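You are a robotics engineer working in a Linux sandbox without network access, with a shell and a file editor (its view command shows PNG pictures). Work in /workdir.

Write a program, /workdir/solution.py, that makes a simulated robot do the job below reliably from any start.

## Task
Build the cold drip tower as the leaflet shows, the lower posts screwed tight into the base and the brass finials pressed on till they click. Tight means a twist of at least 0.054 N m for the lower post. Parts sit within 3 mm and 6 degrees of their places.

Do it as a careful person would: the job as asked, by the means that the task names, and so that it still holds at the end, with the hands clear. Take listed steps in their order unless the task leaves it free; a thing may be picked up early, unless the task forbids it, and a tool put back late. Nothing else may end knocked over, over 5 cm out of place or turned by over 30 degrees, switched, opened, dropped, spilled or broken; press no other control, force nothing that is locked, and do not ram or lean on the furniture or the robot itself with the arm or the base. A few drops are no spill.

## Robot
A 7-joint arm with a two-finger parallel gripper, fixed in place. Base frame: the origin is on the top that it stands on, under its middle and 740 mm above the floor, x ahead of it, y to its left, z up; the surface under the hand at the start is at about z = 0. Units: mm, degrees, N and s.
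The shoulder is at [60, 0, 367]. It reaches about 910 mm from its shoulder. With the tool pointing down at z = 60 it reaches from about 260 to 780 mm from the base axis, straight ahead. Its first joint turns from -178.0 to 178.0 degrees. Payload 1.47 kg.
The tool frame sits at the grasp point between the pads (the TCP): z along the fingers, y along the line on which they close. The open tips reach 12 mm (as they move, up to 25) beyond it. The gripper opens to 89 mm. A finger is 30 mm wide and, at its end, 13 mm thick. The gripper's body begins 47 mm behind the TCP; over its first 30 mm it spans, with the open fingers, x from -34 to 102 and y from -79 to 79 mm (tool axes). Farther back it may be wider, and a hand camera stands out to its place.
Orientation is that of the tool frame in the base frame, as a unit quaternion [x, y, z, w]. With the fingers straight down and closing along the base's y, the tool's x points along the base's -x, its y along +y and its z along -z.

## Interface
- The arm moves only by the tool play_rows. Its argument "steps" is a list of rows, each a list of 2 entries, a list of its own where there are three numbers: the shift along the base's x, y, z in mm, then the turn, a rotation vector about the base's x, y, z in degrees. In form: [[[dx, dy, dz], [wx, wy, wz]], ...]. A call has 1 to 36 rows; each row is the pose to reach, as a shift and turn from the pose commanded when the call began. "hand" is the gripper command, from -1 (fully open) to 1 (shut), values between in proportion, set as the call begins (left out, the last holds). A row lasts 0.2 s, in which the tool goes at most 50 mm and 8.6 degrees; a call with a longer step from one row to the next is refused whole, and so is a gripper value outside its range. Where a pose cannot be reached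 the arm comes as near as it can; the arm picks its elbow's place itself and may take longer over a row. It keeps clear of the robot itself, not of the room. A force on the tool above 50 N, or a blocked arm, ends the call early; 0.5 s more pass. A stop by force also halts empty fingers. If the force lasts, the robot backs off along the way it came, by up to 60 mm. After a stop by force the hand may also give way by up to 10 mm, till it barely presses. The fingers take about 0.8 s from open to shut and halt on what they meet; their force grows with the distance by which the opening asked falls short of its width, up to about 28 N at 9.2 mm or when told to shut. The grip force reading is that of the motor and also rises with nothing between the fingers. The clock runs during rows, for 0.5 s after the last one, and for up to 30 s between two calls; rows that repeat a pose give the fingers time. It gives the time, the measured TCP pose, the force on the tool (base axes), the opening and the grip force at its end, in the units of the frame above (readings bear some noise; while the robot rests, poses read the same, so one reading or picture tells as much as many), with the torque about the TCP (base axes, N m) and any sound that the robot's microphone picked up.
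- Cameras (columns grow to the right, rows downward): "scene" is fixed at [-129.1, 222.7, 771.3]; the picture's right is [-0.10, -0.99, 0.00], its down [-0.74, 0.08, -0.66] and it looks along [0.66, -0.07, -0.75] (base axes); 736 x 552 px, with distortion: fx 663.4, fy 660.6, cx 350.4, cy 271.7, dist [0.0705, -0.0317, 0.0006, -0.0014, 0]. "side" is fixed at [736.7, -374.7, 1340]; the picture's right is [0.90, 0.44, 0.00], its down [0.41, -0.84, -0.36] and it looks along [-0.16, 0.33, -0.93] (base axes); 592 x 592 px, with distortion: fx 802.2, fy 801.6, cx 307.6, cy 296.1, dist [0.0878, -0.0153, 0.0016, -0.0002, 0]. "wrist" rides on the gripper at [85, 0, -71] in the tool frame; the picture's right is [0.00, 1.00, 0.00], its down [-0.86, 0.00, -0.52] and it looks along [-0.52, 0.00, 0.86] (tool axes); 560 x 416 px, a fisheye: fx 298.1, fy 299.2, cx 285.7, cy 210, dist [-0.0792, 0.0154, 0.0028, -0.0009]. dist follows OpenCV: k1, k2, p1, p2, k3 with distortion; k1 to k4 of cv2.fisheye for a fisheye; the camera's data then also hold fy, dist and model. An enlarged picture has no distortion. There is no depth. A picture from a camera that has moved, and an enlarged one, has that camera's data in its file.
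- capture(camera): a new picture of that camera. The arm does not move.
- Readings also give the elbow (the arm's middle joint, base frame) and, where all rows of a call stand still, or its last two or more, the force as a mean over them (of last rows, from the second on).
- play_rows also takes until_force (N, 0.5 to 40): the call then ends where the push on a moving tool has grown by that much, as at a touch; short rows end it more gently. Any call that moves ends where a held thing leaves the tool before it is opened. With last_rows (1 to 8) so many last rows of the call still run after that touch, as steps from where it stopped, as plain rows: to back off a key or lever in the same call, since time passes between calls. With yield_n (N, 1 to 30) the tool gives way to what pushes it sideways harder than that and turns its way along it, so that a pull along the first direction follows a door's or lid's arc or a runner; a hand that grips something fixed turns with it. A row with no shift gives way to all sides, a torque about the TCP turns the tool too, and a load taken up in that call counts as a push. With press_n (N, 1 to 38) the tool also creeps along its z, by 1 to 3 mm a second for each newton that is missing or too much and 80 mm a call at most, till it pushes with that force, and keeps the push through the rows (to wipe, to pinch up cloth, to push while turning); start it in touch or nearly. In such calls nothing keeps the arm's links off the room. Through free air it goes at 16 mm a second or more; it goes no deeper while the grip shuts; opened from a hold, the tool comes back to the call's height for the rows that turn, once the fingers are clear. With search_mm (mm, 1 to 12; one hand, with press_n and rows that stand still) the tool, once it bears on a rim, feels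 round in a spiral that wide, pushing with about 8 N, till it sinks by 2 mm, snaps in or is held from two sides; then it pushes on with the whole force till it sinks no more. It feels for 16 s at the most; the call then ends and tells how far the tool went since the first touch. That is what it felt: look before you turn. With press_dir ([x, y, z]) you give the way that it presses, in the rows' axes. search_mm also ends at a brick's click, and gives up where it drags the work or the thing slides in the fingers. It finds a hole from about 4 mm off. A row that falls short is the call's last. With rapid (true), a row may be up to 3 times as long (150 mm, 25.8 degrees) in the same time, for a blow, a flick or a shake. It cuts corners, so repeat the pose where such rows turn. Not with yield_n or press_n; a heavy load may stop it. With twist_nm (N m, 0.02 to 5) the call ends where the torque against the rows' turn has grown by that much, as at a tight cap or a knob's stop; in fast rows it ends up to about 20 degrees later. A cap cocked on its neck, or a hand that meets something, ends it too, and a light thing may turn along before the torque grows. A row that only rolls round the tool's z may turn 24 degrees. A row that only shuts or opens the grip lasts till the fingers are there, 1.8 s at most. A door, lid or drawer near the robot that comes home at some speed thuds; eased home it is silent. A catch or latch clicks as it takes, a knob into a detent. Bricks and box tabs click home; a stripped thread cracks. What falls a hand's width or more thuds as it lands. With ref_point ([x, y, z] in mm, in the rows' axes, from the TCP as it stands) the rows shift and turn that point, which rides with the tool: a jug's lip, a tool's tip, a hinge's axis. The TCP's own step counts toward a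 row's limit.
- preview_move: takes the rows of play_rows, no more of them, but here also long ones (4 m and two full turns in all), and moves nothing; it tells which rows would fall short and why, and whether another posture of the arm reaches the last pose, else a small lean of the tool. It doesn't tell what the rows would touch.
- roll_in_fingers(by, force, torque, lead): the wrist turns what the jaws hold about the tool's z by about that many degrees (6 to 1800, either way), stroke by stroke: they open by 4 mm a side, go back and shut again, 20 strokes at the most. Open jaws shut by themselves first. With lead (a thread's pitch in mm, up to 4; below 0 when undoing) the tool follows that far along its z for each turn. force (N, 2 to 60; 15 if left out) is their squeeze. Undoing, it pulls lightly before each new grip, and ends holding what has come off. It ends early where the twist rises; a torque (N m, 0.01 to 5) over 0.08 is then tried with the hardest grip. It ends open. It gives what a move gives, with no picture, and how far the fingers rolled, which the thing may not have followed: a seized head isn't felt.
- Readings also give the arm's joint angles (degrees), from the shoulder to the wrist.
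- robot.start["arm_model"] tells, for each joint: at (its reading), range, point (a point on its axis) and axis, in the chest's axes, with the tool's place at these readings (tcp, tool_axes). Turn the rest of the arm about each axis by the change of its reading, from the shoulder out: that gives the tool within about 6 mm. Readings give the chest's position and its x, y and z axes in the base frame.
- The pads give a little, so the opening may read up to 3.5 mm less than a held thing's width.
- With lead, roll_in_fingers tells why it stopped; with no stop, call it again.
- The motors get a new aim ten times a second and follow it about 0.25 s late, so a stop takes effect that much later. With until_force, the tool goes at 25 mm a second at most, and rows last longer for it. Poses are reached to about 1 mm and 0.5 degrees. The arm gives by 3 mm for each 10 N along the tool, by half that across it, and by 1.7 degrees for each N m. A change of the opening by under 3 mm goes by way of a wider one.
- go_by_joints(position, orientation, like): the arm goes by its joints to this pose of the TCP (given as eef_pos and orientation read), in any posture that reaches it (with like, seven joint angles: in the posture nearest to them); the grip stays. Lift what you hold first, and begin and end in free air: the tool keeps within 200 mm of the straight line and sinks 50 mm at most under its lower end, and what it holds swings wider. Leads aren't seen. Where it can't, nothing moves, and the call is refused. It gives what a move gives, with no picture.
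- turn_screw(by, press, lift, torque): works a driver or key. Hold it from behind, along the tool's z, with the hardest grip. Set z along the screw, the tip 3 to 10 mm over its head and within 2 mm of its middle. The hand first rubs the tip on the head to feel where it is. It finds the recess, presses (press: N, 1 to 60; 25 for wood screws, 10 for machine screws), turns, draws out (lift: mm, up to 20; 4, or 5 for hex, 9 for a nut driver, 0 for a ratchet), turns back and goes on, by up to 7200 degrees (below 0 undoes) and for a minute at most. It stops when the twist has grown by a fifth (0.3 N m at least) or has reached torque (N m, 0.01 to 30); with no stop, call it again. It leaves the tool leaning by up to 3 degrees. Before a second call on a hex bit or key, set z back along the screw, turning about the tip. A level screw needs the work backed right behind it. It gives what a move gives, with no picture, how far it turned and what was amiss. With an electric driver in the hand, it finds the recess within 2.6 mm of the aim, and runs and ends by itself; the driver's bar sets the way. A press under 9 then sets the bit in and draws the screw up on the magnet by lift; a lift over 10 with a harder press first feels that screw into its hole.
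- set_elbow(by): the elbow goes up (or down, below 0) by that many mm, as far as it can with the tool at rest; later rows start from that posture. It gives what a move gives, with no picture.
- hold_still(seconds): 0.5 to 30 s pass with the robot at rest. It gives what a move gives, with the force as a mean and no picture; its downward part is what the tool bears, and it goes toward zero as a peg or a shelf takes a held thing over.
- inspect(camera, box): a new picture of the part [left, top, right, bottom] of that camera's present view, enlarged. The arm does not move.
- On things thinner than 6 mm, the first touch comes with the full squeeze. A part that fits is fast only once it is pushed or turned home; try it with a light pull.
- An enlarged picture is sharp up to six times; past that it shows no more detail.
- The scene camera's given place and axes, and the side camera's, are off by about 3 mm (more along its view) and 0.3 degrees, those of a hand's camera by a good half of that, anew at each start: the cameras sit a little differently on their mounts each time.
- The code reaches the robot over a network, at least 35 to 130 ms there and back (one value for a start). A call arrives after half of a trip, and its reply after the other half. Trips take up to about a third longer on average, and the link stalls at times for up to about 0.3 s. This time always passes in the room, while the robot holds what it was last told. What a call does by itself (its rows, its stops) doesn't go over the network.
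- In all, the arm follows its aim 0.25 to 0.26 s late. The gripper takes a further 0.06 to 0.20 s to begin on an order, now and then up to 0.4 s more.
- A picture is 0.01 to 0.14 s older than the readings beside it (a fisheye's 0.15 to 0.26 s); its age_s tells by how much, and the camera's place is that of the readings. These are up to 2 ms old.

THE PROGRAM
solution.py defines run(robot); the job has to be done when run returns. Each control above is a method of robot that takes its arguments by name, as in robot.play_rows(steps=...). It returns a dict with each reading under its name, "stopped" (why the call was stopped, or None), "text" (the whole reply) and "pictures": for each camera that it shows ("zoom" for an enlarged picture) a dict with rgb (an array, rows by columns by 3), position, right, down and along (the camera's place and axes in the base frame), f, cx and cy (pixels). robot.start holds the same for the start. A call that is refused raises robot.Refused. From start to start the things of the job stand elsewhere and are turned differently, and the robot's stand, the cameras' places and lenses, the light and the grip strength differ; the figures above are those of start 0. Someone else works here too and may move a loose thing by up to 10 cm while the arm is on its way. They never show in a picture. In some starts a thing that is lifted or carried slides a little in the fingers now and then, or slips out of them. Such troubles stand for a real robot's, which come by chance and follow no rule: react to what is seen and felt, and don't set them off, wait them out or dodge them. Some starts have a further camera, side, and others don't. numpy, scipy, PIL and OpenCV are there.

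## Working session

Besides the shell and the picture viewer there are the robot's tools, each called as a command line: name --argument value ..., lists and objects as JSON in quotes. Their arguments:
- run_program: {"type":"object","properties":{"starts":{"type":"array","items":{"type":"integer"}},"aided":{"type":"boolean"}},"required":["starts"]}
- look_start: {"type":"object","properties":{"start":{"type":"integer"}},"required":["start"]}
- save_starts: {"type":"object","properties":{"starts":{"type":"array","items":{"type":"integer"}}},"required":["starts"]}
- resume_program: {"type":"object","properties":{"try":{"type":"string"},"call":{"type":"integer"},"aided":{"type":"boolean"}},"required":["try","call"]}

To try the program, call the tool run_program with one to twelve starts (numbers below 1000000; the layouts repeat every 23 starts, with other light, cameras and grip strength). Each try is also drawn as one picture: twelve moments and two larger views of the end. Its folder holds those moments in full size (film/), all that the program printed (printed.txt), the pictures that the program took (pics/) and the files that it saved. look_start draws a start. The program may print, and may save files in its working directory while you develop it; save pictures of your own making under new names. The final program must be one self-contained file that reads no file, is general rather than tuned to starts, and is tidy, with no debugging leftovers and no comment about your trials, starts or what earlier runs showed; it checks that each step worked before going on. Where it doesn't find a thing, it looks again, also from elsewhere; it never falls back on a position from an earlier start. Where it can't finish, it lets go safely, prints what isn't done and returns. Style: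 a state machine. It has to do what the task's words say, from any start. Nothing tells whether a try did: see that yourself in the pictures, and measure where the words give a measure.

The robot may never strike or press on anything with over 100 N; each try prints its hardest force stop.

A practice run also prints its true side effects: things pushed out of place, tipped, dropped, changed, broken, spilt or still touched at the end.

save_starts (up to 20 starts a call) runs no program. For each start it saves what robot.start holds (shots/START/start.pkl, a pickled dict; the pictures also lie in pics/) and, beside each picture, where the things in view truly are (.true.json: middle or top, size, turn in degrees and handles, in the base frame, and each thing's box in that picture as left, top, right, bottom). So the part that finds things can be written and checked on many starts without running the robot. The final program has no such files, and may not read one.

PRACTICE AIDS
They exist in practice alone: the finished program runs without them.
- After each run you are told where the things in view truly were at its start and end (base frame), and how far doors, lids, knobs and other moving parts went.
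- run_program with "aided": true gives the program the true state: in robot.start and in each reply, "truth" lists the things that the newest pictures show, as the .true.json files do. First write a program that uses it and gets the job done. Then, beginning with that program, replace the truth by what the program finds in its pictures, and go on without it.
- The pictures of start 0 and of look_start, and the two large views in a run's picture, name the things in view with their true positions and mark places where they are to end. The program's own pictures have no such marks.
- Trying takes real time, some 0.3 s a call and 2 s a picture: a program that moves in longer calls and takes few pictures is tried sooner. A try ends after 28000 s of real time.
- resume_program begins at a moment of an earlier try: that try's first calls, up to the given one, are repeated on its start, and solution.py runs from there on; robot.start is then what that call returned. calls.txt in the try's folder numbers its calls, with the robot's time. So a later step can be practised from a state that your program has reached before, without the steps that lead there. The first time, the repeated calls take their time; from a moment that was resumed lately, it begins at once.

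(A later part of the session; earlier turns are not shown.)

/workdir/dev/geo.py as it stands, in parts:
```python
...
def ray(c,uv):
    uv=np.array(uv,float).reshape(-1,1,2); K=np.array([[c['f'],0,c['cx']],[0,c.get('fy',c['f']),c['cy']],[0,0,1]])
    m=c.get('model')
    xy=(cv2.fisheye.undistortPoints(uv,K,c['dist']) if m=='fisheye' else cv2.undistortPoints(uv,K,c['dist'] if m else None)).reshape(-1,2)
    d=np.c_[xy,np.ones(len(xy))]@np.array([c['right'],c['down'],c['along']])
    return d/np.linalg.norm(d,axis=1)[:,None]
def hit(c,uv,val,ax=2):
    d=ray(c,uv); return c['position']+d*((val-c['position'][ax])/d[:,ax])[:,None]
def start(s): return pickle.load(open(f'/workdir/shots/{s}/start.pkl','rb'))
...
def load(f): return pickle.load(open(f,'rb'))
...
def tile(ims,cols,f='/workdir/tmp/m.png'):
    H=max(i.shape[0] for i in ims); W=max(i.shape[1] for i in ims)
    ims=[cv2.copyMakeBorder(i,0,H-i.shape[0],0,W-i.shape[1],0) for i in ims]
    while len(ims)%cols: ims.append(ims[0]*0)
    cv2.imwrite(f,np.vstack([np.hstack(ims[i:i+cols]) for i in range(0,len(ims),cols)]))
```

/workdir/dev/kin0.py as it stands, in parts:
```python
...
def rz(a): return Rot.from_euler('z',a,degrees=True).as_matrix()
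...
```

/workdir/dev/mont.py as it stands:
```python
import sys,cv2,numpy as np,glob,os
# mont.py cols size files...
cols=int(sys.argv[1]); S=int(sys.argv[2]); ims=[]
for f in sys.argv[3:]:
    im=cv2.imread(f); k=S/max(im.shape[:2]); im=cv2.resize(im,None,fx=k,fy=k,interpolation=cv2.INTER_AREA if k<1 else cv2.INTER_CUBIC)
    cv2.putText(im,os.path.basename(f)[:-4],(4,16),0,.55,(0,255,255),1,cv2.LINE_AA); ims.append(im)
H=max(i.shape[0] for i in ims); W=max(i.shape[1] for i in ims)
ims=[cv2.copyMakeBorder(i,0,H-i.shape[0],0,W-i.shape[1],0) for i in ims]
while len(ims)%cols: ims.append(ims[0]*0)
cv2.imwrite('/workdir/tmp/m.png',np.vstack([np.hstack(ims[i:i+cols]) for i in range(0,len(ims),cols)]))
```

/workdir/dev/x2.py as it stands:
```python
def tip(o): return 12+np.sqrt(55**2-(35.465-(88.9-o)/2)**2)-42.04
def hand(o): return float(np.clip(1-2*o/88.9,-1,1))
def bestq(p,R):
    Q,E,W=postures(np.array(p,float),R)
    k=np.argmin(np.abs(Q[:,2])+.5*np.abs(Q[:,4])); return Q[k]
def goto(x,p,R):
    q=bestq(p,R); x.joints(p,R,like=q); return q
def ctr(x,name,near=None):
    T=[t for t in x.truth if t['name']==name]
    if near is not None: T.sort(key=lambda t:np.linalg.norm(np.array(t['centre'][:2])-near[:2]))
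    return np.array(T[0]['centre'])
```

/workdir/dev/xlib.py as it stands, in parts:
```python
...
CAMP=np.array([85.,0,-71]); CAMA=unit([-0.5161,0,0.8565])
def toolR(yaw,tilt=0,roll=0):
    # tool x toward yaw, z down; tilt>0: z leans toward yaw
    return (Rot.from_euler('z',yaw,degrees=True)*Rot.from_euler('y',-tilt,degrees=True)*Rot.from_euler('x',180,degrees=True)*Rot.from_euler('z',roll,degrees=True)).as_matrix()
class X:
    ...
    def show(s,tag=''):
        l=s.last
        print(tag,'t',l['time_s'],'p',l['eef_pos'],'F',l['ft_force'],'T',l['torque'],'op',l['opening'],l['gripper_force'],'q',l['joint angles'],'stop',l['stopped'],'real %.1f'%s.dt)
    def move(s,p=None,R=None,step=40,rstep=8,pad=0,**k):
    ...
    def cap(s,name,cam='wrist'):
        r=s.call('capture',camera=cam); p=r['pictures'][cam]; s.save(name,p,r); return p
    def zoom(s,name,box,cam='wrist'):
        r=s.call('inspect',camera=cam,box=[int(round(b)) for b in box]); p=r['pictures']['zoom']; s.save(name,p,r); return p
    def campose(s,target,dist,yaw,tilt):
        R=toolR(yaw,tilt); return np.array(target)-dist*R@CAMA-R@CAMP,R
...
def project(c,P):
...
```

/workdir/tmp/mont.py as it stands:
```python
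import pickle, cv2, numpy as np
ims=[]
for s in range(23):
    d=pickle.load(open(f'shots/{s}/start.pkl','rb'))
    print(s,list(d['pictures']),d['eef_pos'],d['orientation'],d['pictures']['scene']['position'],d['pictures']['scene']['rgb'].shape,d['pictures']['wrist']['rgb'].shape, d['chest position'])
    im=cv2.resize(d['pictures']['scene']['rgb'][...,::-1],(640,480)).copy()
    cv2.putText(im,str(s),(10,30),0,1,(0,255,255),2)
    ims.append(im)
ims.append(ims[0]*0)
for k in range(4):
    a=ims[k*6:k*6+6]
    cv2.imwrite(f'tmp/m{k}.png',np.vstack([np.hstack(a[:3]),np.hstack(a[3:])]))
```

View /workdir/tmp/m.png

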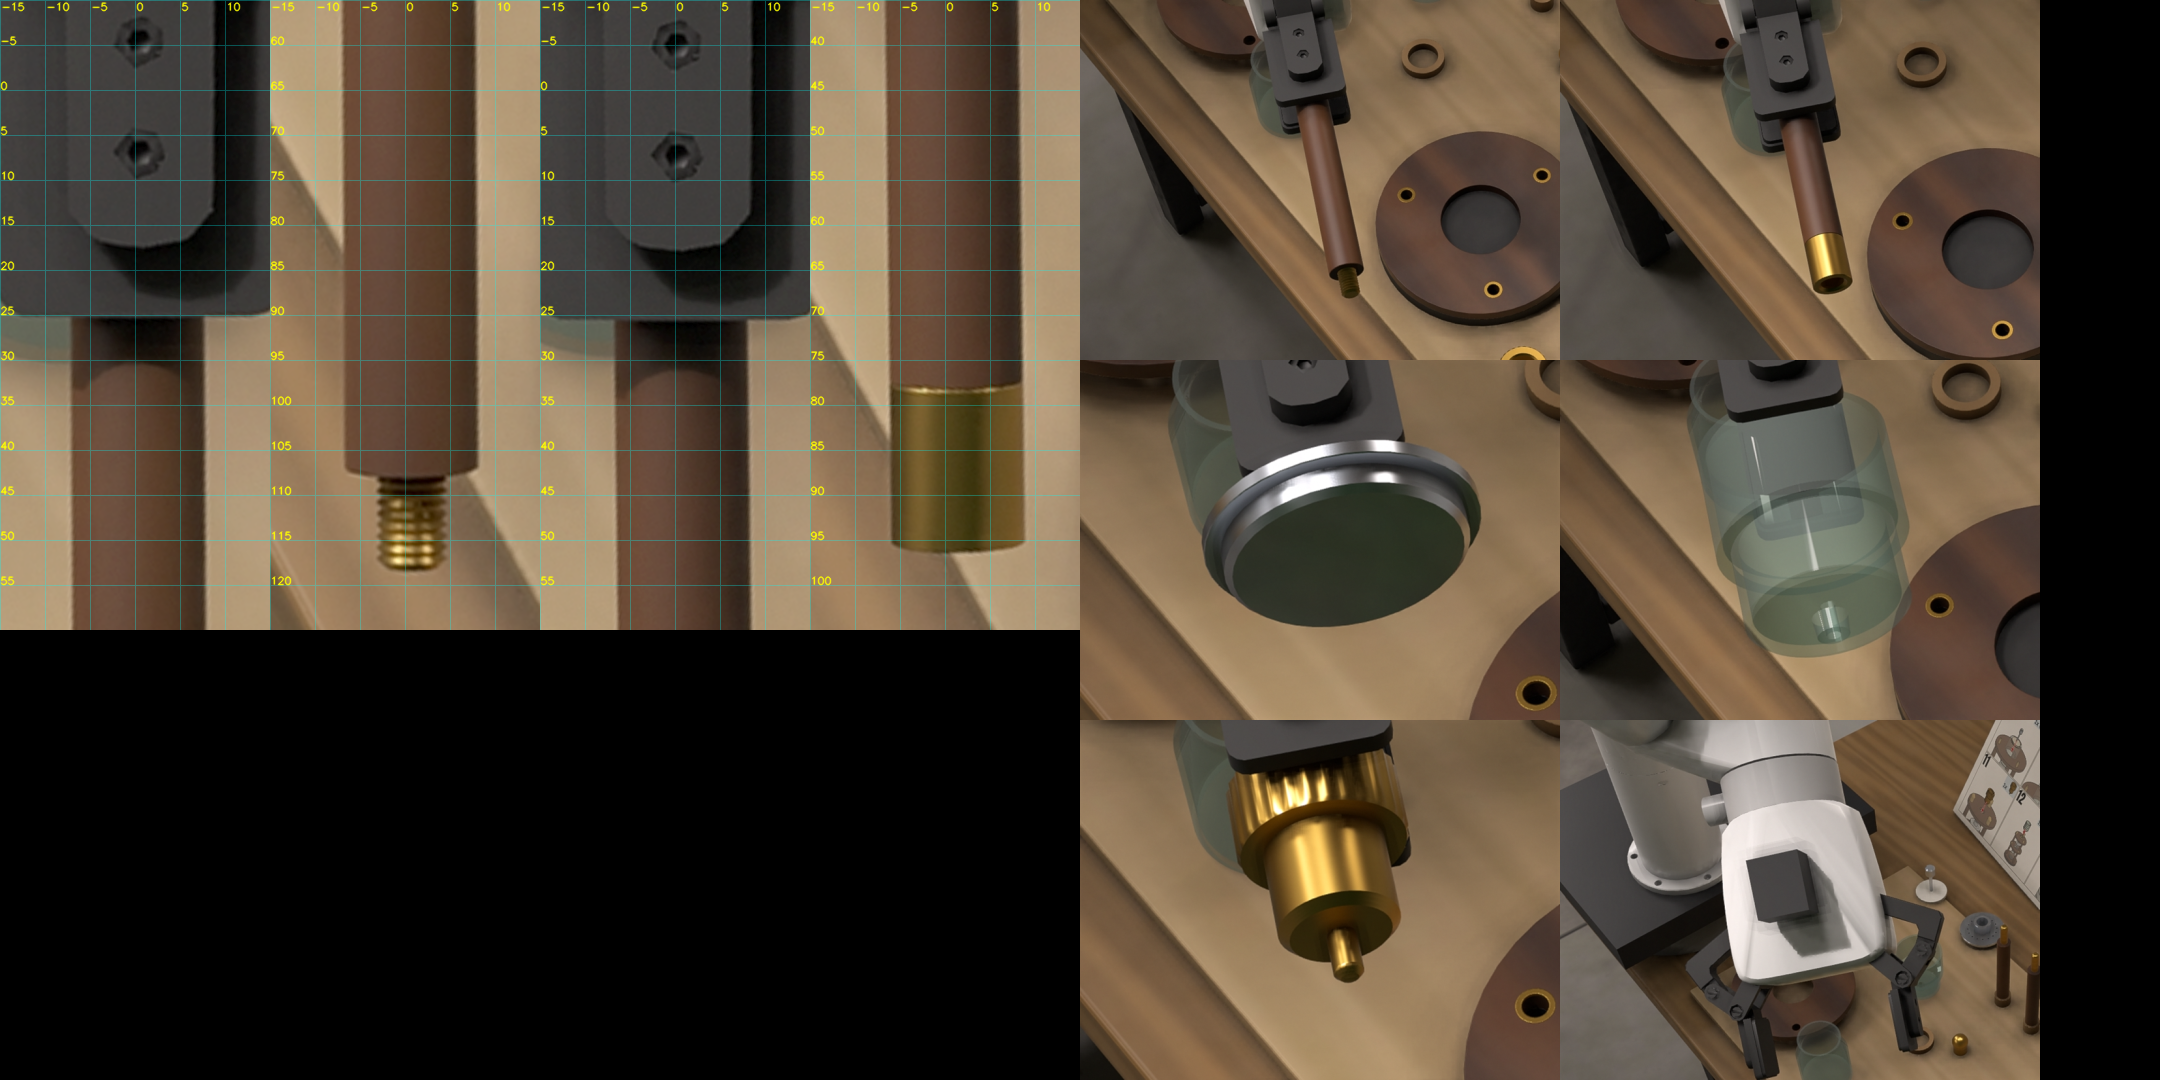

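```bash
cd /workdir; python3 - <<'E'
import sys; sys.path.insert(0,'dev')
from geo import *
D='runs/008_start21/'
f=lambda n:cv2.resize(cv2.imread(D+n+'.png'),None,fx=1.6,fy=1.6,interpolation=cv2.INTER_CUBIC)
g=lambda n:cv2.resize(cv2.imread(D+n+'.png'),(448,448),interpolation=cv2.INTER_AREA)
a=np.hstack([f('room0'),f('room1')]); b=np.hstack([g('h_lower'),g('h_filter'),g('h_grounds'),g('h_valve')])
tile([a,b],1)
for n in ('room0','room1'): print({k:v for k,v in load(D+n+'.pkl')['pic'].items() if k in('position','along')})
E
```

```text
{'position': array([ 432.9, -155.4,  490.9]), 'along': array([ 0.72,  0.6 , -0.36])}
{'position': array([ 555.1, -113.5,  632.9]), 'along': array([ 0.71,  0.61, -0.36])}
```

View /workdir/tmp/m.png

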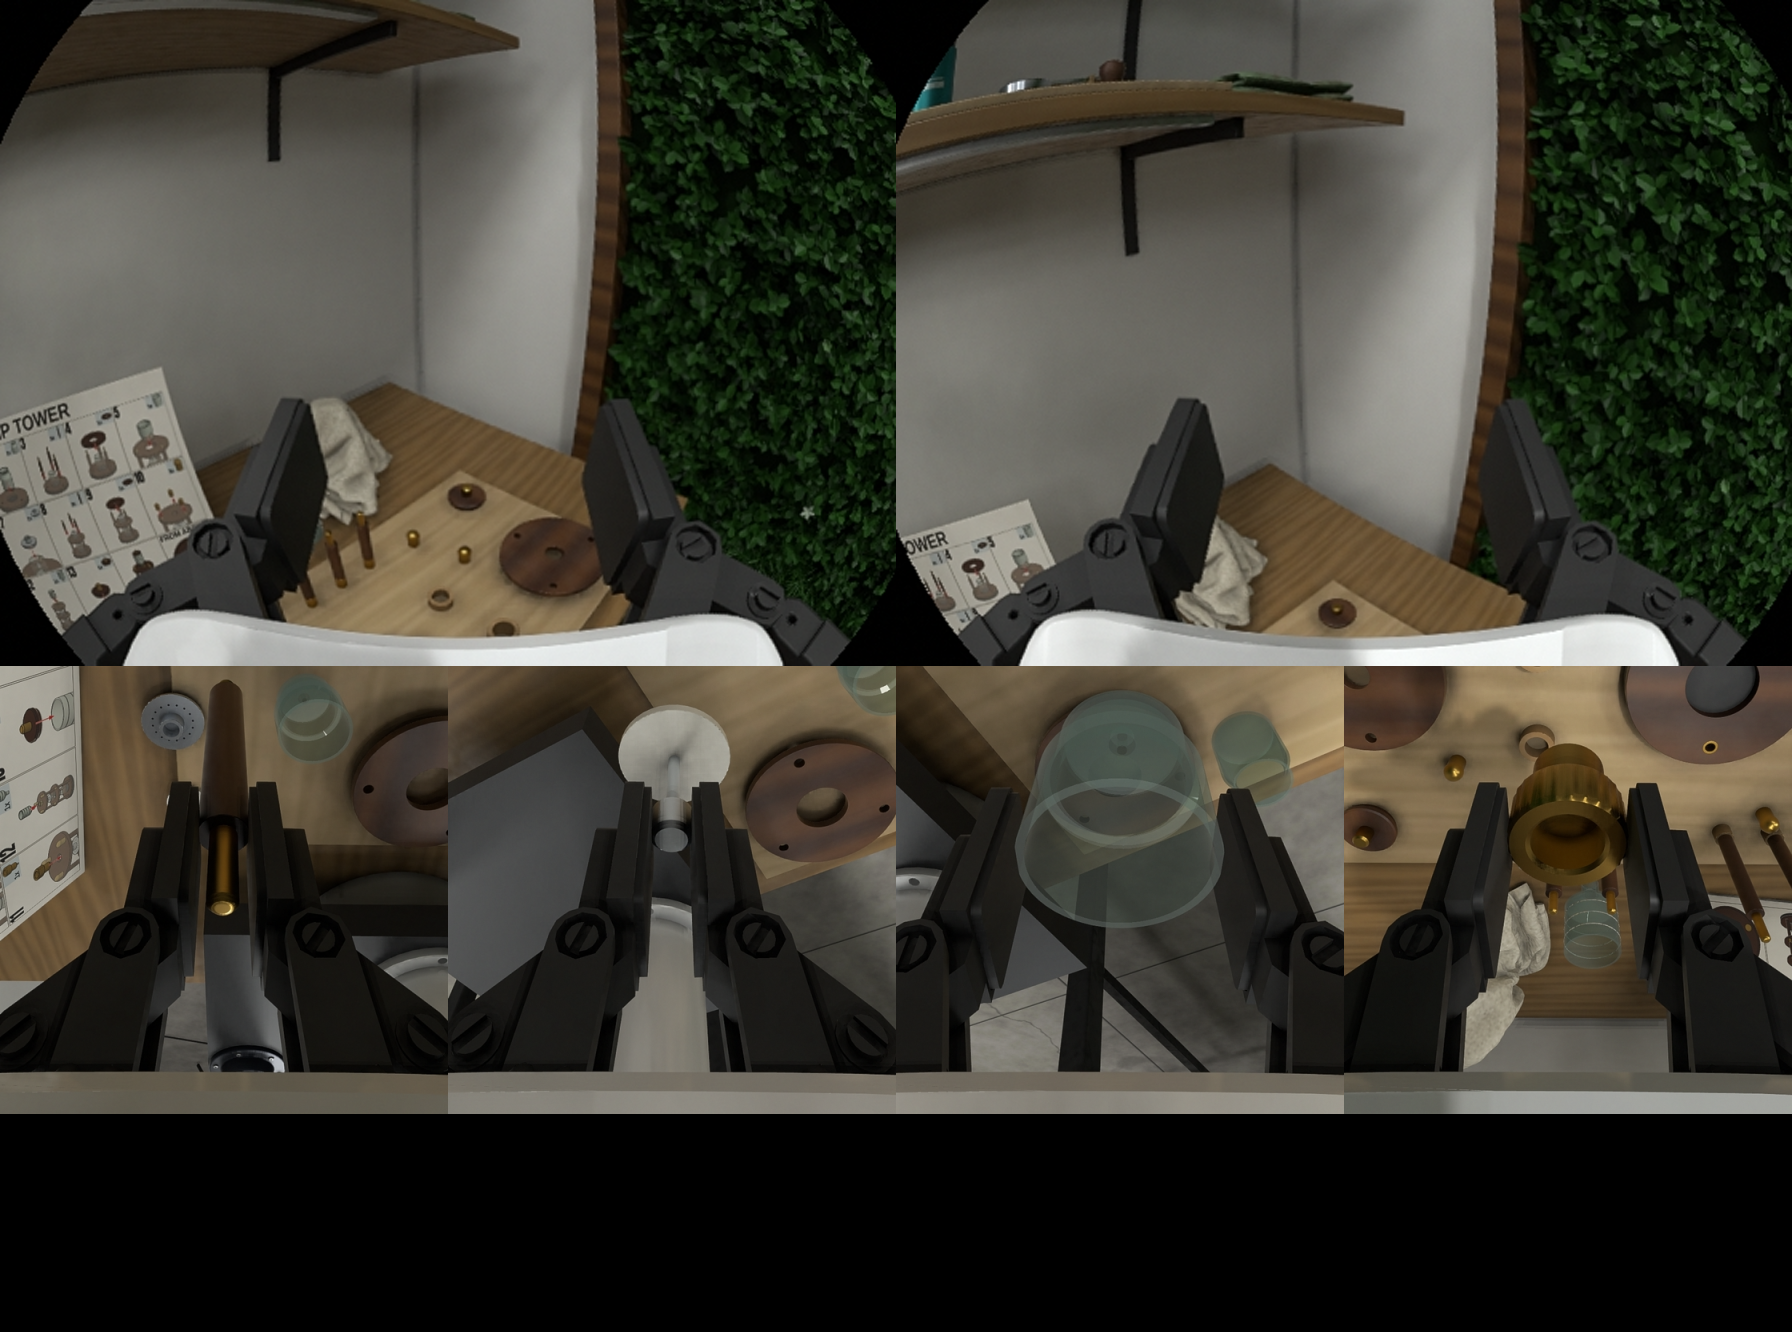

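```bash
cd /workdir; cat >> dev/geo.py <<'E'
def tri(cs,uvs):
    A=np.zeros((3,3)); b=np.zeros(3)
    for c,uv in zip(cs,uvs):
        d=ray(c,uv)[0]; M=np.eye(3)-np.outer(d,d); A+=M; b+=M@c['position']
    return np.linalg.solve(A,b)
E
python3 - <<'E'
import sys; sys.path.insert(0,'dev')
from geo import *
D='runs/008_start21/'
cs=[load(D+n+'.pkl')['pic'] for n in ('room0','room1')]
for n,a,b in [('corner',(518,48),(508,124)),('bracket tip',(396,34),(347,137)),('bracket foot',(274,160),(237,255)),('leaflet',(163,367),(133,499)),('tablecorner',(390,383),(374,464))]:
    print(n,tri(cs,[np.array(a)/1.6,np.array(b)/1.6]))
print(hit(cs[1],np.array([(0,190),(150,140),(315,124)])/1.6,675))
E
cat > dev/e4.py <<'E'
def aim(x,cam,target,above=12,yaw=None):
    d=np.array(target,float)-cam
    if yaw is None: yaw=np.degrees(np.arctan2(cam[1],cam[0]-60))
    e=np.array([np.cos(np.radians(yaw)),np.sin(np.radians(yaw)),0])
    tilt=np.degrees(np.arctan2(d@e,-d[2]))-above+31
    R=toolR(yaw,tilt); return np.array(cam)-R@CAMP,R
def zoomdir(x,name,P,half):
    R=x.R; c=dict(x.r.start['pictures']['wrist']); c['position']=x.p+R@CAMP; c['along']=R@CAMA; c['right']=R[:,1]; c['down']=np.cross(c['along'],c['right'])
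    uv=project(c,np.array([P],float))[0]; h=half*c['f']
    return x.zoom(name,[max(0,uv[0]-h),max(0,uv[1]-h),min(560,uv[0]+h),min(416,uv[1]+h)])
def run(robot):
    x=X(robot); x.truth=robot.start['truth']; t0=time.time()
    a=[t for t in x.truth if 'post' in t['name']][0]['yaw']; B=rz(a)
    p=np.array([400,-130,330.]); R=toolR(-20,20)
    d=x.p.copy(); d[2]=330; x.move(d)
    goto(x,p,R); x.show('home'); x.cap('first_raw'); x.zoom('first',[70,0,490,300])
    for i,(c,t) in enumerate([((400,-10,400),(300,40,12)),((580,-10,400),(540,40,12)),((740,-10,400),(790,40,12)),((720,230,400),(790,200,12)),((540,260,400),(540,190,12)),((330,260,400),(290,190,12))]):
        c=B@np.array(c,float); t=B@np.array(t,float)
        p,R=aim(x,c,t,yaw=a+(0 if i<5 else 30)); goto(x,p,R); x.show('v%d'%i); zoomdir(x,'sv%d'%i,t,.52)
    print('total',time.time()-t0)
E
cat dev/xlib.py dev/kin0.py dev/x2.py dev/e4.py > solution.py
```

```text
corner [1071.75  245.04  687.15]
bracket tip [840.18 277.29 665.03]
bracket foot [840.3  590.29 512.84]
leaflet [552.2  449.12 264.34]
tablecorner [1071.79  569.88   12.34]
[[485.06 387.79 675.  ]
 [634.84 258.32 675.  ]
 [788.31 251.15 675.  ]]
```

run_program --starts '[4,6,17,20]' --aided true

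```text
start 4: the program ran to its end; ended at 15 s after 16 calls; force stops 0; side effects: none; picture: runs/009_start4/film.png
truly, at the start (base frame, mm): upper post middle [575.0, 193.0, 62.0], turned 0.0 degrees; upper post middle [625.0, 193.0, 62.0], turned 0.0 degrees; upper post middle [675.0, 193.0, 62.0], turned 0.0 degrees; wide holed shelf middle [250.0, 11.0, 30.0], turned 0.0 degrees; narrow holed shelf middle [830.0, 11.0, 30.0], turned 0.0 degrees; small glass carafe middle [393.0, -53.0, 46.0], turned 121.0 degrees; grounds glass middle [299.0, 301.0, 27.0], turned -5.0 degrees; ceramic filter middle [416.0, 242.0, 34.0], turned 159.0 degrees; drip spreader middle [209.0, 228.0, 23.0], turned -54.0 degrees; brass drip valve middle [624.0, 280.0, 14.0], turned -33.0 degrees; water glass middle [681.0, 129.0, 55.0], turned -22.0 degrees; walnut tower lid middle [822.0, 201.0, 27.0], turned -119.0 degrees; lower post middle [405.0, 193.0, 76.0], turned 0.0 degrees; brass finial middle [395.0, 25.0, 24.0], turned 120.0 degrees; lower post middle [455.0, 193.0, 76.0], turned 0.0 degrees; brass finial middle [479.0, -91.0, 12.0], turned 83.0 degrees
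truly, at the end (base frame, mm): upper post middle [575.0, 193.0, 62.0], turned 0.0 degrees; upper post middle [625.0, 193.0, 62.0], turned 0.0 degrees; upper post middle [675.0, 193.0, 62.0], turned 0.0 degrees; wide holed shelf middle [250.0, 11.0, 30.0], turned 0.0 degrees; narrow holed shelf middle [830.0, 11.0, 30.0], turned 0.0 degrees; small glass carafe middle [393.0, -53.0, 46.0], turned 121.0 degrees; grounds glass middle [299.0, 301.0, 27.0], turned -5.0 degrees; ceramic filter middle [416.0, 242.0, 34.0], turned 159.0 degrees; drip spreader middle [209.0, 228.0, 23.0], turned -54.0 degrees; brass drip valve middle [624.0, 280.0, 14.0], turned -33.0 degrees; water glass middle [681.0, 129.0, 55.0], turned -22.0 degrees; walnut tower lid middle [822.0, 201.0, 27.0], turned -119.0 degrees; lower post middle [405.0, 193.0, 76.0], turned 0.0 degrees; brass finial middle [395.0, 25.0, 24.0], turned 120.0 degrees; lower post middle [455.0, 193.0, 76.0], turned 0.0 degrees; brass finial middle [479.0, -91.0, 12.0], turned 83.0 degrees
home t 4.6 p [400.4, -129.6, 329.4] F [0.3, 0.1, -0.1] T [0.01, 0.01, 0.01] op 88.8 0.0 q [-20.7, -35.8, -0.3, 155.1, 0.3, 40.6, -1.4] stop None real 3.6
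v0 t 6.1 p [321.4, -9.8, 322.3] F [0.3, -0.2, 0.4] T [0.03, 0.01, 0.01] op 88.8 0.1 q [-2.3, -48.4, 0.0, 157.5, 0.2, 66.0, -2.3] stop None real 1.9
v1 t 7.7 p [513.6, -9.3, 311.1] F [0.3, -0.2, -1.1] T [0.01, 0.0, -0.01] op 88.8 0.1 q [-1.8, -10.4, 0.4, 134.8, 0.8, 42.9, -2.0] stop None real 1.5
v2 t 9.1 p [695.5, -9.9, 298.4] F [0.6, 0.5, 0.1] T [-0.01, -0.04, 0.0] op 88.8 0.1 q [-1.4, 17.6, 0.4, 109.2, 1.1, 27.4, -2.0] stop None real 1.3
v3 t 10.8 p [680.8, 230.6, 296.4] F [0.1, 0.3, 0.5] T [-0.04, -0.02, -0.03] op 88.8 0.1 q [26.4, 22.4, -4.7, 103.2, -19.5, 28.5, 37.4] stop None real 1.2
v4 t 12.9 p [482.8, 259.9, 305.3] F [1.0, 0.1, 0.5] T [-0.01, 0.01, -0.04] op 88.8 0.0 q [29.2, -3.3, 5.6, 129.8, -16.8, 38.9, 46.8] stop None real 1.9
v5 t 14.5 p [266.5, 223.0, 316.8] F [0.3, 0.2, 1.1] T [-0.03, -0.03, -0.02] op 88.8 0.0 q [46.4, -40.6, 2.4, 155.5, -1.4, 56.7, 18.9] stop None real 1.7
total 33.52565145492554

start 6: the program ran to its end; ended at 18 s after 16 calls; force stops 0; side effects: none; picture: runs/009_start6/film.png
truly, at the start (base frame, mm): upper post middle [543.0, -270.0, 62.0], turned -45.0 degrees; upper post middle [578.0, -305.0, 62.0], turned -45.0 degrees; upper post middle [614.0, -341.0, 62.0], turned -45.0 degrees; wide holed shelf middle [185.0, -169.0, 30.0], turned -45.0 degrees; narrow holed shelf middle [595.0, -579.0, 30.0], turned -45.0 degrees; small glass carafe middle [232.0, -290.0, 46.0], turned -152.0 degrees; grounds glass middle [346.0, -131.0, 44.0], turned 135.0 degrees; ceramic filter middle [452.0, -84.0, 28.0], turned 152.0 degrees; drip spreader middle [255.0, 40.0, 20.0], turned 165.0 degrees; brass drip valve middle [467.0, -527.0, 35.0], turned -13.0 degrees; water glass middle [631.0, -257.0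, 43.0], turned -100.0 degrees; walnut tower lid middle [735.0, -457.0, 27.0], turned 102.0 degrees; lower post middle [423.0, -150.0, 76.0], turned -45.0 degrees; brass finial middle [388.0, -62.0, 24.0], turned 57.0 degrees; lower post middle [458.0, -185.0, 76.0], turned -45.0 degrees; brass finial middle [385.0, -518.0, 12.0], turned 119.0 degrees
truly, at the end (base frame, mm): upper post middle [543.0, -270.0, 62.0], turned -45.0 degrees; upper post middle [578.0, -305.0, 62.0], turned -45.0 degrees; upper post middle [614.0, -341.0, 62.0], turned -45.0 degrees; wide holed shelf middle [185.0, -169.0, 30.0], turned -45.0 degrees; narrow holed shelf middle [595.0, -579.0, 30.0], turned -45.0 degrees; small glass carafe middle [232.0, -290.0, 46.0], turned -152.0 degrees; grounds glass middle [346.0, -131.0, 44.0], turned 135.0 degrees; ceramic filter middle [452.0, -84.0, 28.0], turned 152.0 degrees; drip spreader middle [255.0, 40.0, 20.0], turned 165.0 degrees; brass drip valve middle [467.0, -527.0, 35.0], turned -13.0 degrees; water glass middle [631.0, -257.0, 43.0], turned -100.0 degrees; walnut tower lid middle [735.0, -457.0, 27.0], turned 102.0 degrees; lower post middle [423.0, -150.0, 76.0], turned -45.0 degrees; brass finial middle [388.0, -62.0, 24.0], turned 57.0 degrees; lower post middle [458.0, -185.0, 76.0], turned -45.0 degrees; brass finial middle [385.0, -518.0, 12.0], turned 119.0 degrees
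home t 4.7 p [399.8, -129.6, 329.6] F [-0.1, -0.1, 0.0] T [0.03, 0.01, 0.0] op 88.5 0.0 q [-21.0, -35.9, -0.1, 155.2, 0.6, 40.7, -1.6] stop None real 4.5
v0 t 6.6 p [220.1, -233.8, 322.8] F [0.5, 0.0, 0.7] T [-0.03, 0.07, -0.04] op 88.5 0.1 q [-55.4, -42.1, -0.9, 154.1, 0.6, 63.7, -11.5] stop None real 1.7
v1 t 8.4 p [356.6, -370.5, 311.7] F [1.0, -0.6, 0.1] T [-0.01, -0.01, -0.02] op 88.5 0.1 q [-52.0, -6.5, 0.1, 130.7, 2.4, 43.0, -8.4] stop None real 1.6
v2 t 10.1 p [484.4, -499.5, 298.5] F [0.4, 0.7, 0.7] T [-0.01, 0.02, 0.0] op 88.5 0.0 q [-50.4, 21.1, 0.5, 104.3, 3.8, 28.5, -7.8] stop None real 1.5
v3 t 12.6 p [643.9, -319.3, 296.4] F [0.6, -0.9, 0.2] T [0.0, 0.05, -0.02] op 88.5 0.0 q [-24.7, 22.7, -2.9, 103.0, -16.6, 27.4, 30.6] stop None real 2.1
v4 t 14.8 p [524.6, -156.7, 304.2] F [0.6, -0.1, -0.4] T [0.02, 0.0, -0.04] op 88.5 0.0 q [-16.7, -4.8, 0.8, 132.0, -15.0, 37.0, 39.7] stop None real 2.1
v5 t 17.4 p [346.7, -30.6, 316.7] F [-1.0, -0.2, 0.1] T [-0.02, -0.02, 0.0] op 88.5 0.1 q [-5.4, -45.0, 0.4, 157.9, -1.6, 58.2, 10.6] stop None real 2.5
total 36.17432165145874

start 17: the program ran to its end; ended at 15 s after 16 calls; force stops 0; side effects: none; picture: runs/009_start17/film.png
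truly, at the start (base frame, mm): upper post middle [543.0, -270.0, 62.0], turned -45.0 degrees; upper post middle [578.0, -305.0, 62.0], turned -45.0 degrees; upper post middle [614.0, -341.0, 62.0], turned -45.0 degrees; wide holed shelf middle [185.0, -169.0, 30.0], turned -45.0 degrees; narrow holed shelf middle [595.0, -579.0, 30.0], turned -45.0 degrees; small glass carafe middle [290.0, -274.0, 46.0], turned 43.0 degrees; grounds glass middle [509.0, -111.0, 28.0], turned 134.0 degrees; ceramic filter middle [433.0, -95.0, 34.0], turned 155.0 degrees; drip spreader middle [260.0, 30.0, 23.0], turned 151.0 degrees; brass drip valve middle [423.0, -486.0, 26.0], turned -89.0 degrees; water glass middle [740.0, -525.0, 55.0], turned 68.0 degrees; walnut tower lid middle [636.0, -245.0, 15.0], turned 147.0 degrees; lower post middle [423.0, -150.0, 76.0], turned -45.0 degrees; brass finial middle [567.0, -365.0, 24.0], turned -25.0 degrees; lower post middle [458.0, -185.0, 76.0], turned -45.0 degrees; brass finial middle [320.0, -153.0, 24.0], turned -21.0 degrees
truly, at the end (base frame, mm): upper post middle [543.0, -270.0, 62.0], turned -45.0 degrees; upper post middle [578.0, -305.0, 62.0], turned -45.0 degrees; upper post middle [614.0, -341.0, 62.0], turned -45.0 degrees; wide holed shelf middle [185.0, -169.0, 30.0], turned -45.0 degrees; narrow holed shelf middle [595.0, -579.0, 30.0], turned -45.0 degrees; small glass carafe middle [290.0, -274.0, 46.0], turned 43.0 degrees; grounds glass middle [509.0, -111.0, 28.0], turned 134.0 degrees; ceramic filter middle [433.0, -95.0, 34.0], turned 155.0 degrees; drip spreader middle [260.0, 30.0, 23.0], turned 151.0 degrees; brass drip valve middle [423.0, -486.0, 26.0], turned -89.0 degrees; water glass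 middle [740.0, -525.0, 55.0], turned 68.0 degrees; walnut tower lid middle [636.0, -245.0, 15.0], turned 147.0 degrees; lower post middle [423.0, -150.0, 76.0], turned -45.0 degrees; brass finial middle [567.0, -365.0, 24.0], turned -25.0 degrees; lower post middle [458.0, -185.0, 76.0], turned -45.0 degrees; brass finial middle [320.0, -153.0, 24.0], turned -21.0 degrees
home t 4.3 p [399.8, -129.6, 329.7] F [0.5, 0.4, 0.3] T [0.01, 0.01, -0.01] op 88.5 0.2 q [-21.3, -35.8, 0.3, 155.0, 0.8, 40.8, -1.7] stop None real 3.6
v0 t 6.2 p [219.3, -234.2, 322.7] F [-0.3, 0.2, -0.2] T [-0.04, 0.0, 0.02] op 88.5 0.1 q [-55.3, -42.5, -1.0, 154.4, 0.3, 63.4, -11.3] stop None real 2.0
v1 t 7.9 p [355.9, -370.5, 311.1] F [0.2, -0.1, -0.6] T [-0.01, -0.01, -0.01] op 88.5 0.0 q [-51.9, -6.6, -0.1, 131.0, 2.6, 42.7, -8.7] stop None real 1.5
v2 t 9.5 p [484.9, -498.9, 298.4] F [-0.3, -0.2, -0.6] T [0.01, 0.0, -0.01] op 88.5 0.1 q [-50.1, 21.1, 0.2, 104.1, 4.0, 28.9, -8.0] stop None real 1.3
v3 t 11.2 p [643.6, -317.6, 297.1] F [0.0, 0.3, 0.0] T [-0.04, 0.02, -0.01] op 88.5 0.0 q [-24.4, 22.5, -3.2, 103.2, -16.3, 27.4, 30.7] stop None real 1.4
v4 t 12.8 p [524.9, -157.2, 305.2] F [-0.8, -0.4, 1.0] T [0.02, -0.01, 0.02] op 88.5 0.1 q [-16.5, -5.0, 0.5, 132.2, -15.4, 36.6, 39.9] stop None real 1.4
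v5 t 14.6 p [346.0, -30.7, 316.2] F [-0.9, 0.7, 0.9] T [-0.02, 0.0, 0.0] op 88.5 0.0 q [-6.1, -45.1, 1.2, 158.1, -1.1, 58.2, 10.0] stop None real 1.7
total 32.796457290649414

start 20: the program ran to its end; ended at 15 s after 16 calls; force stops 0; side effects: none; picture: runs/009_start20/film.png
truly, at the start (base frame, mm): upper post middle [575.0, 193.0, 62.0], turned 0.0 degrees; upper post middle [625.0, 193.0, 62.0], turned 0.0 degrees; upper post middle [675.0, 193.0, 62.0], turned 0.0 degrees; wide holed shelf middle [250.0, 11.0, 30.0], turned 0.0 degrees; narrow holed shelf middle [830.0, 11.0, 30.0], turned 0.0 degrees; small glass carafe middle [383.0, -55.0, 46.0], turned 156.0 degrees; grounds glass middle [674.0, -76.0, 44.0], turned -37.0 degrees; ceramic filter middle [376.0, 263.0, 27.0], turned 2.0 degrees; drip spreader middle [223.0, 248.0, 21.0], turned -112.0 degrees; brass drip valve middle [758.0, 202.0, 35.0], turned -57.0 degrees; water glass middle [647.0, 257.0, 43.0], turned 82.0 degrees; walnut tower lid middle [857.0, 216.0, 27.0], turned 143.0 degrees; lower post middle [405.0, 193.0, 76.0], turned 0.0 degrees; brass finial middle [705.0, 155.0, 24.0], turned -120.0 degrees; lower post middle [455.0, 193.0, 76.0], turned 0.0 degrees; brass finial middle [377.0, 146.0, 24.0], turned -26.0 degrees
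truly, at the end (base frame, mm): upper post middle [575.0, 193.0, 62.0], turned 0.0 degrees; upper post middle [625.0, 193.0, 62.0], turned 0.0 degrees; upper post middle [675.0, 193.0, 62.0], turned 0.0 degrees; wide holed shelf middle [250.0, 11.0, 30.0], turned 0.0 degrees; narrow holed shelf middle [830.0, 11.0, 30.0], turned 0.0 degrees; small glass carafe middle [383.0, -55.0, 46.0], turned 156.0 degrees; grounds glass middle [674.0, -76.0, 44.0], turned -37.0 degrees; ceramic filter middle [376.0, 263.0, 27.0], turned 2.0 degrees; drip spreader middle [223.0, 248.0, 21.0], turned -112.0 degrees; brass drip valve middle [758.0, 202.0, 35.0], turned -57.0 degrees; water glass middle [647.0, 257.0, 43.0], turned 82.0 degrees; walnut tower lid middle [857.0, 216.0, 27.0], turned 143.0 degrees; lower post middle [405.0, 193.0, 76.0], turned 0.0 degrees; brass finial middle [705.0, 155.0, 24.0], turned -120.0 degrees; lower post middle [455.0, 193.0, 76.0], turned 0.0 degrees; brass finial middle [377.0, 146.0, 24.0], turned -26.0 degrees
home t 4.4 p [399.8, -130.3, 330.0] F [-0.4, 0.0, 0.8] T [-0.01, 0.02, 0.04] op 88.8 0.1 q [-21.8, -35.7, 0.7, 154.9, 1.0, 40.9, -1.7] stop None real 3.4
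v0 t 6.1 p [320.8, -9.6, 321.9] F [0.2, 0.0, -0.9] T [-0.01, 0.02, -0.03] op 88.8 0.0 q [-2.4, -48.4, 0.3, 157.5, 0.1, 66.0, -1.9] stop None real 2.1
v1 t 8.0 p [513.3, -10.2, 311.7] F [0.5, 0.1, 0.0] T [0.02, -0.01, 0.0] op 88.8 0.1 q [-1.9, -10.6, 0.4, 135.0, 0.6, 42.7, -2.1] stop None real 1.9
v2 t 9.6 p [695.5, -9.4, 297.9] F [0.5, -0.4, -0.1] T [-0.01, -0.02, 0.03] op 88.8 0.2 q [-1.2, 17.6, 0.3, 109.3, 0.5, 27.2, -1.3] stop None real 1.4
v3 t 11.4 p [680.3, 229.7, 296.0] F [0.2, -0.4, 0.5] T [0.0, -0.03, -0.03] op 88.8 0.1 q [26.2, 22.4, -4.5, 103.2, -19.5, 28.7, 37.5] stop None real 1.4
v4 t 12.9 p [482.3, 260.3, 305.2] F [-0.2, -0.4, -0.6] T [0.01, 0.0, -0.01] op 88.8 0.1 q [29.7, -3.4, 5.2, 130.0, -17.0, 38.6, 46.8] stop None real 1.4
v5 t 14.6 p [265.8, 223.4, 316.6] F [-0.1, -0.3, 0.4] T [0.0, -0.04, -0.02] op 88.8 0.1 q [46.5, -40.8, 2.6, 155.7, -1.5, 56.4, 19.0] stop None real 1.7
total 35.118051528930664
```

```bash
cd /workdir; ls -d runs/* | tail -4; ls -l --time-style=full-iso runs/*/first.png | cut -c30-
```

```text
runs/009_start17
runs/009_start20
runs/009_start4
runs/009_start6
80 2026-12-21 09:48:04.361940041 +0000 runs/009_start17/first.png
09 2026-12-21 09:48:03.425940002 +0000 runs/009_start20/first.png
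83 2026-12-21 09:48:04.105940031 +0000 runs/009_start4/first.png
84 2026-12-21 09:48:05.713940098 +0000 runs/009_start6/first.png
```

```bash
cd /workdir; python3 dev/mont.py 4 480 runs/009_start17/{first,sv0,sv1,sv2,sv3,sv4,sv5}.png runs/009_start4/{first,sv0,sv1,sv4,sv5}.png
```

```text
(no output)
```

View /workdir/tmp/m.png

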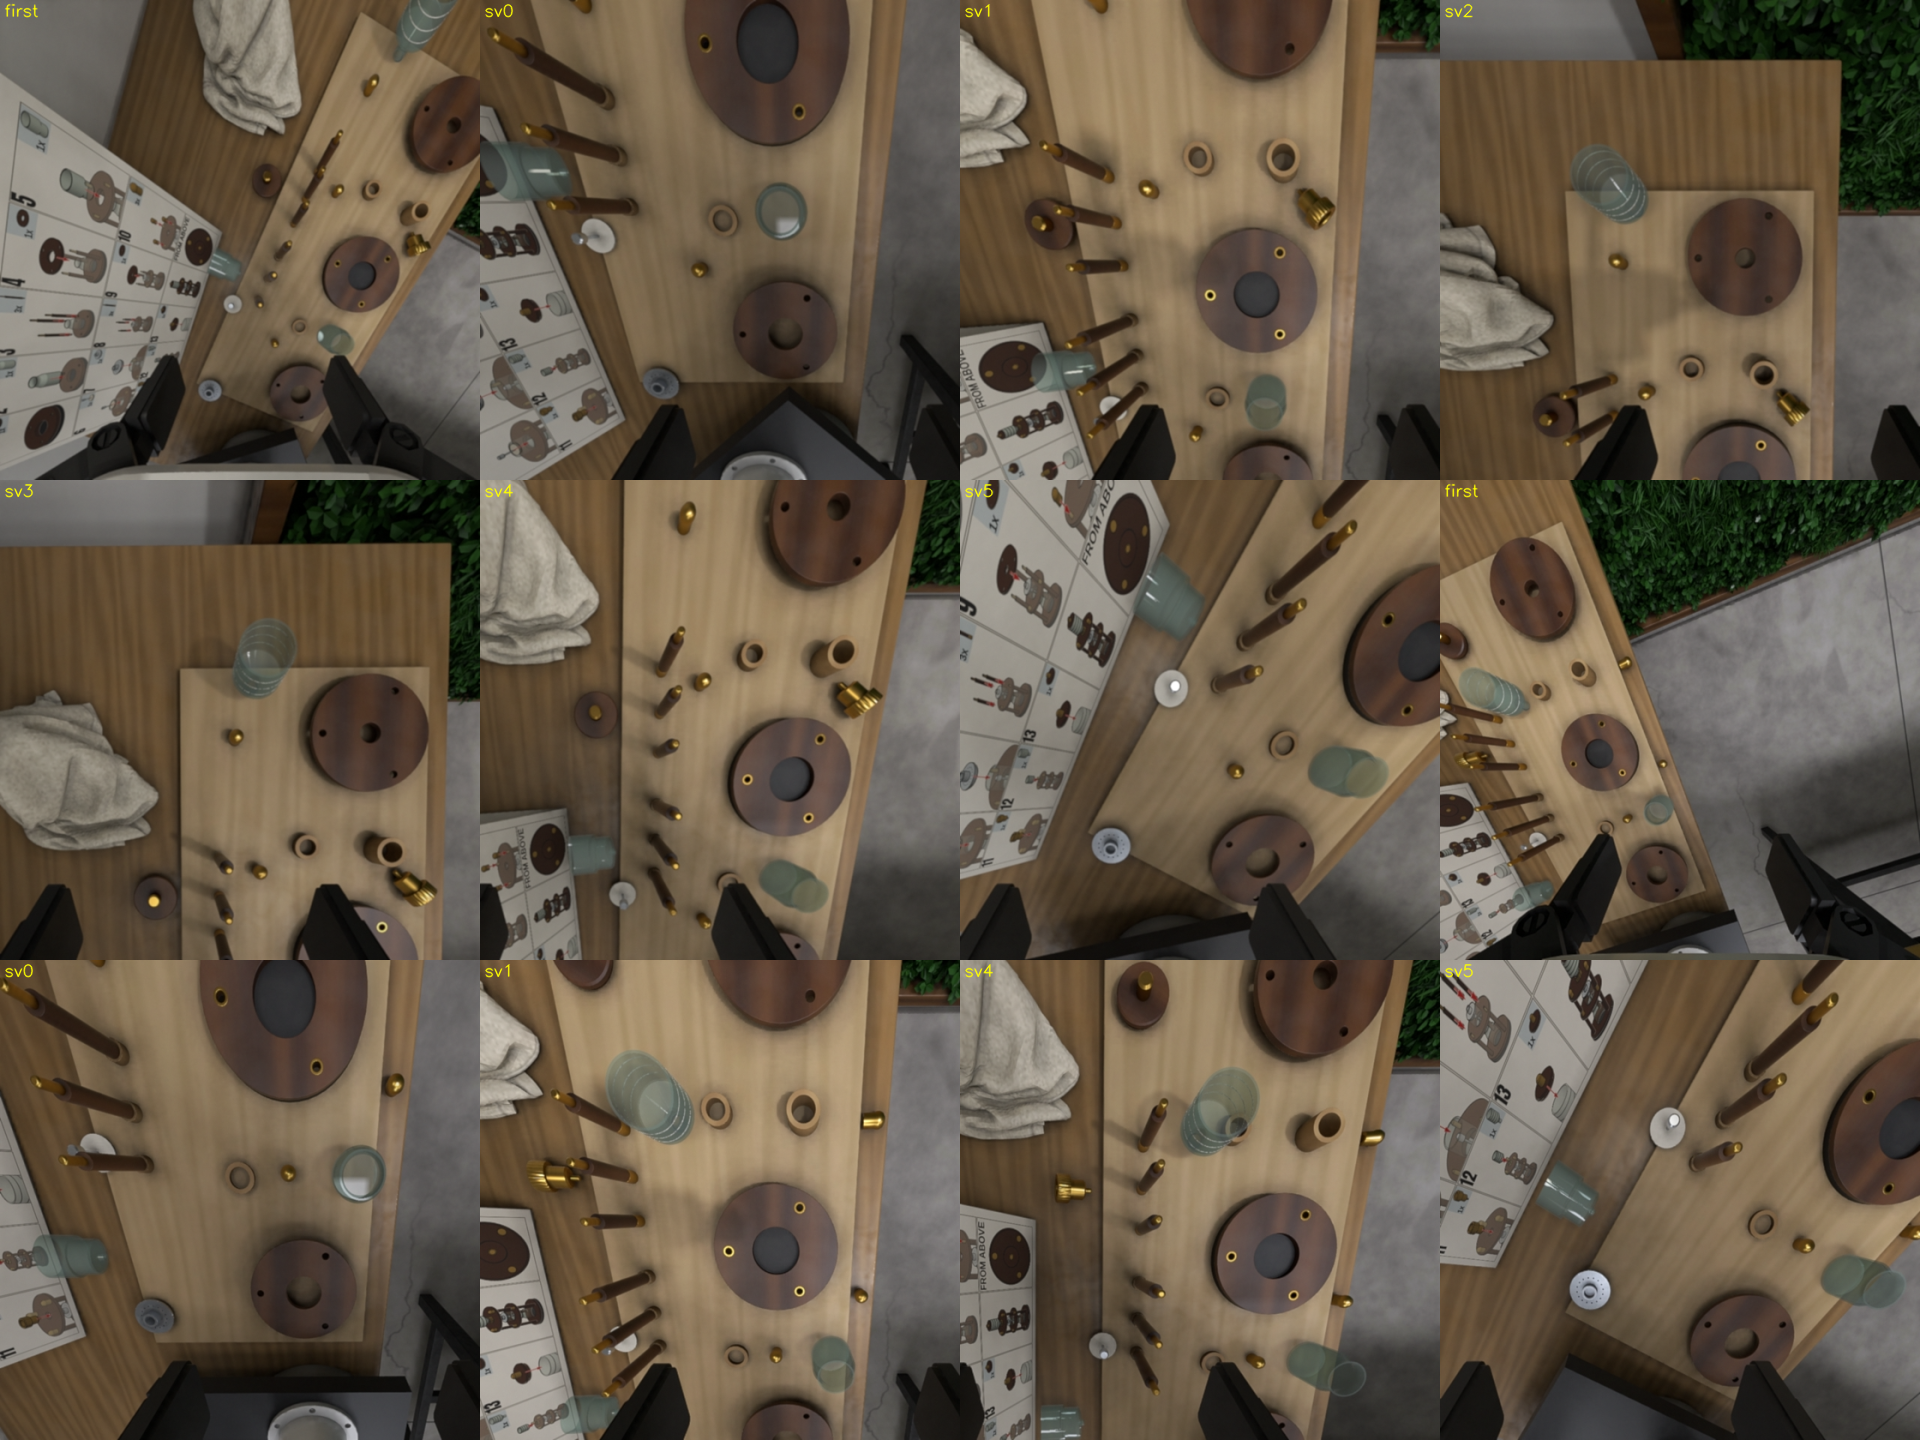

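```bash
cd /workdir; sed -i "s/; x.show('home')//; s/x.show('v%d'%i); //; s/ x.cap('first_raw');//; s/^    print('total'.*//" dev/e4.py; sed -i "s/goto(x,p,R) x.zoom/goto(x,p,R); x.zoom/" dev/e4.py; cat >> dev/e4.py <<'E'
    if abs(robot.start['eef_pos'][0]-271.7)>1: return
    for n,(tg,half) in dict(base=((540,50,30),85),narrow=((830,11,30),85),wide=((250,11,30),85),lid=((865,184,27),38),water=((638,287,43),55),valve=((659,-38,35),35),upper=((675,193,62),60),lower=((505,193,76),70),finial=((766,108,24),20),grounds=((330,132,44),45),spreader=((310,241,23),35),filter=((218,235,34),35),carafe=((361,-22,46),48),ring1=((390,83,18),30),ring2=((690,83,18),30),ring3=((690,-28,25),30)).items():
        tg=np.array(tg,float); az=np.degrees(np.arctan2(tg[1],tg[0]-60)); r=np.hypot(tg[0]-60,tg[1])
        V=[(az,45),(az-35,62),(az+150,-25)] if r>700 else [(az,0),(az-80,0),(az+150,-15)] if r>330 else [(az,-10),(az-80,0),(az+50,0)]
        if n=='base': V=[(az,0),(az-80,0),(az+80,0),(az+160,-10),(az-160,-10),(az,31),(az,55)]
        for j,(yaw,tilt) in enumerate(V):
            p,R=x.campose(tg,300 if half>50 else 270,yaw,tilt)
            if n in('base',) and j%2: p[2]-=40
            p[2]=max(p[2],185)
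            try:
                goto(x,p,R); zoomdir(x,'c_%s%d'%(n,j),tg,half/np.linalg.norm(tg-x.p-x.R@CAMP))
            except Exception as e: print(n,j,str(e)[:40])
E
cat dev/xlib.py dev/kin0.py dev/x2.py dev/e4.py > solution.py; grep -n "first" solution.py; (for i in $(seq 60); do sleep 5; ps aux | grep -c robot_link; done > tmp/ps.log 2>&1 &)
```

```text
128:    goto(x,p,R); x.zoom('first',[70,0,490,300])
```

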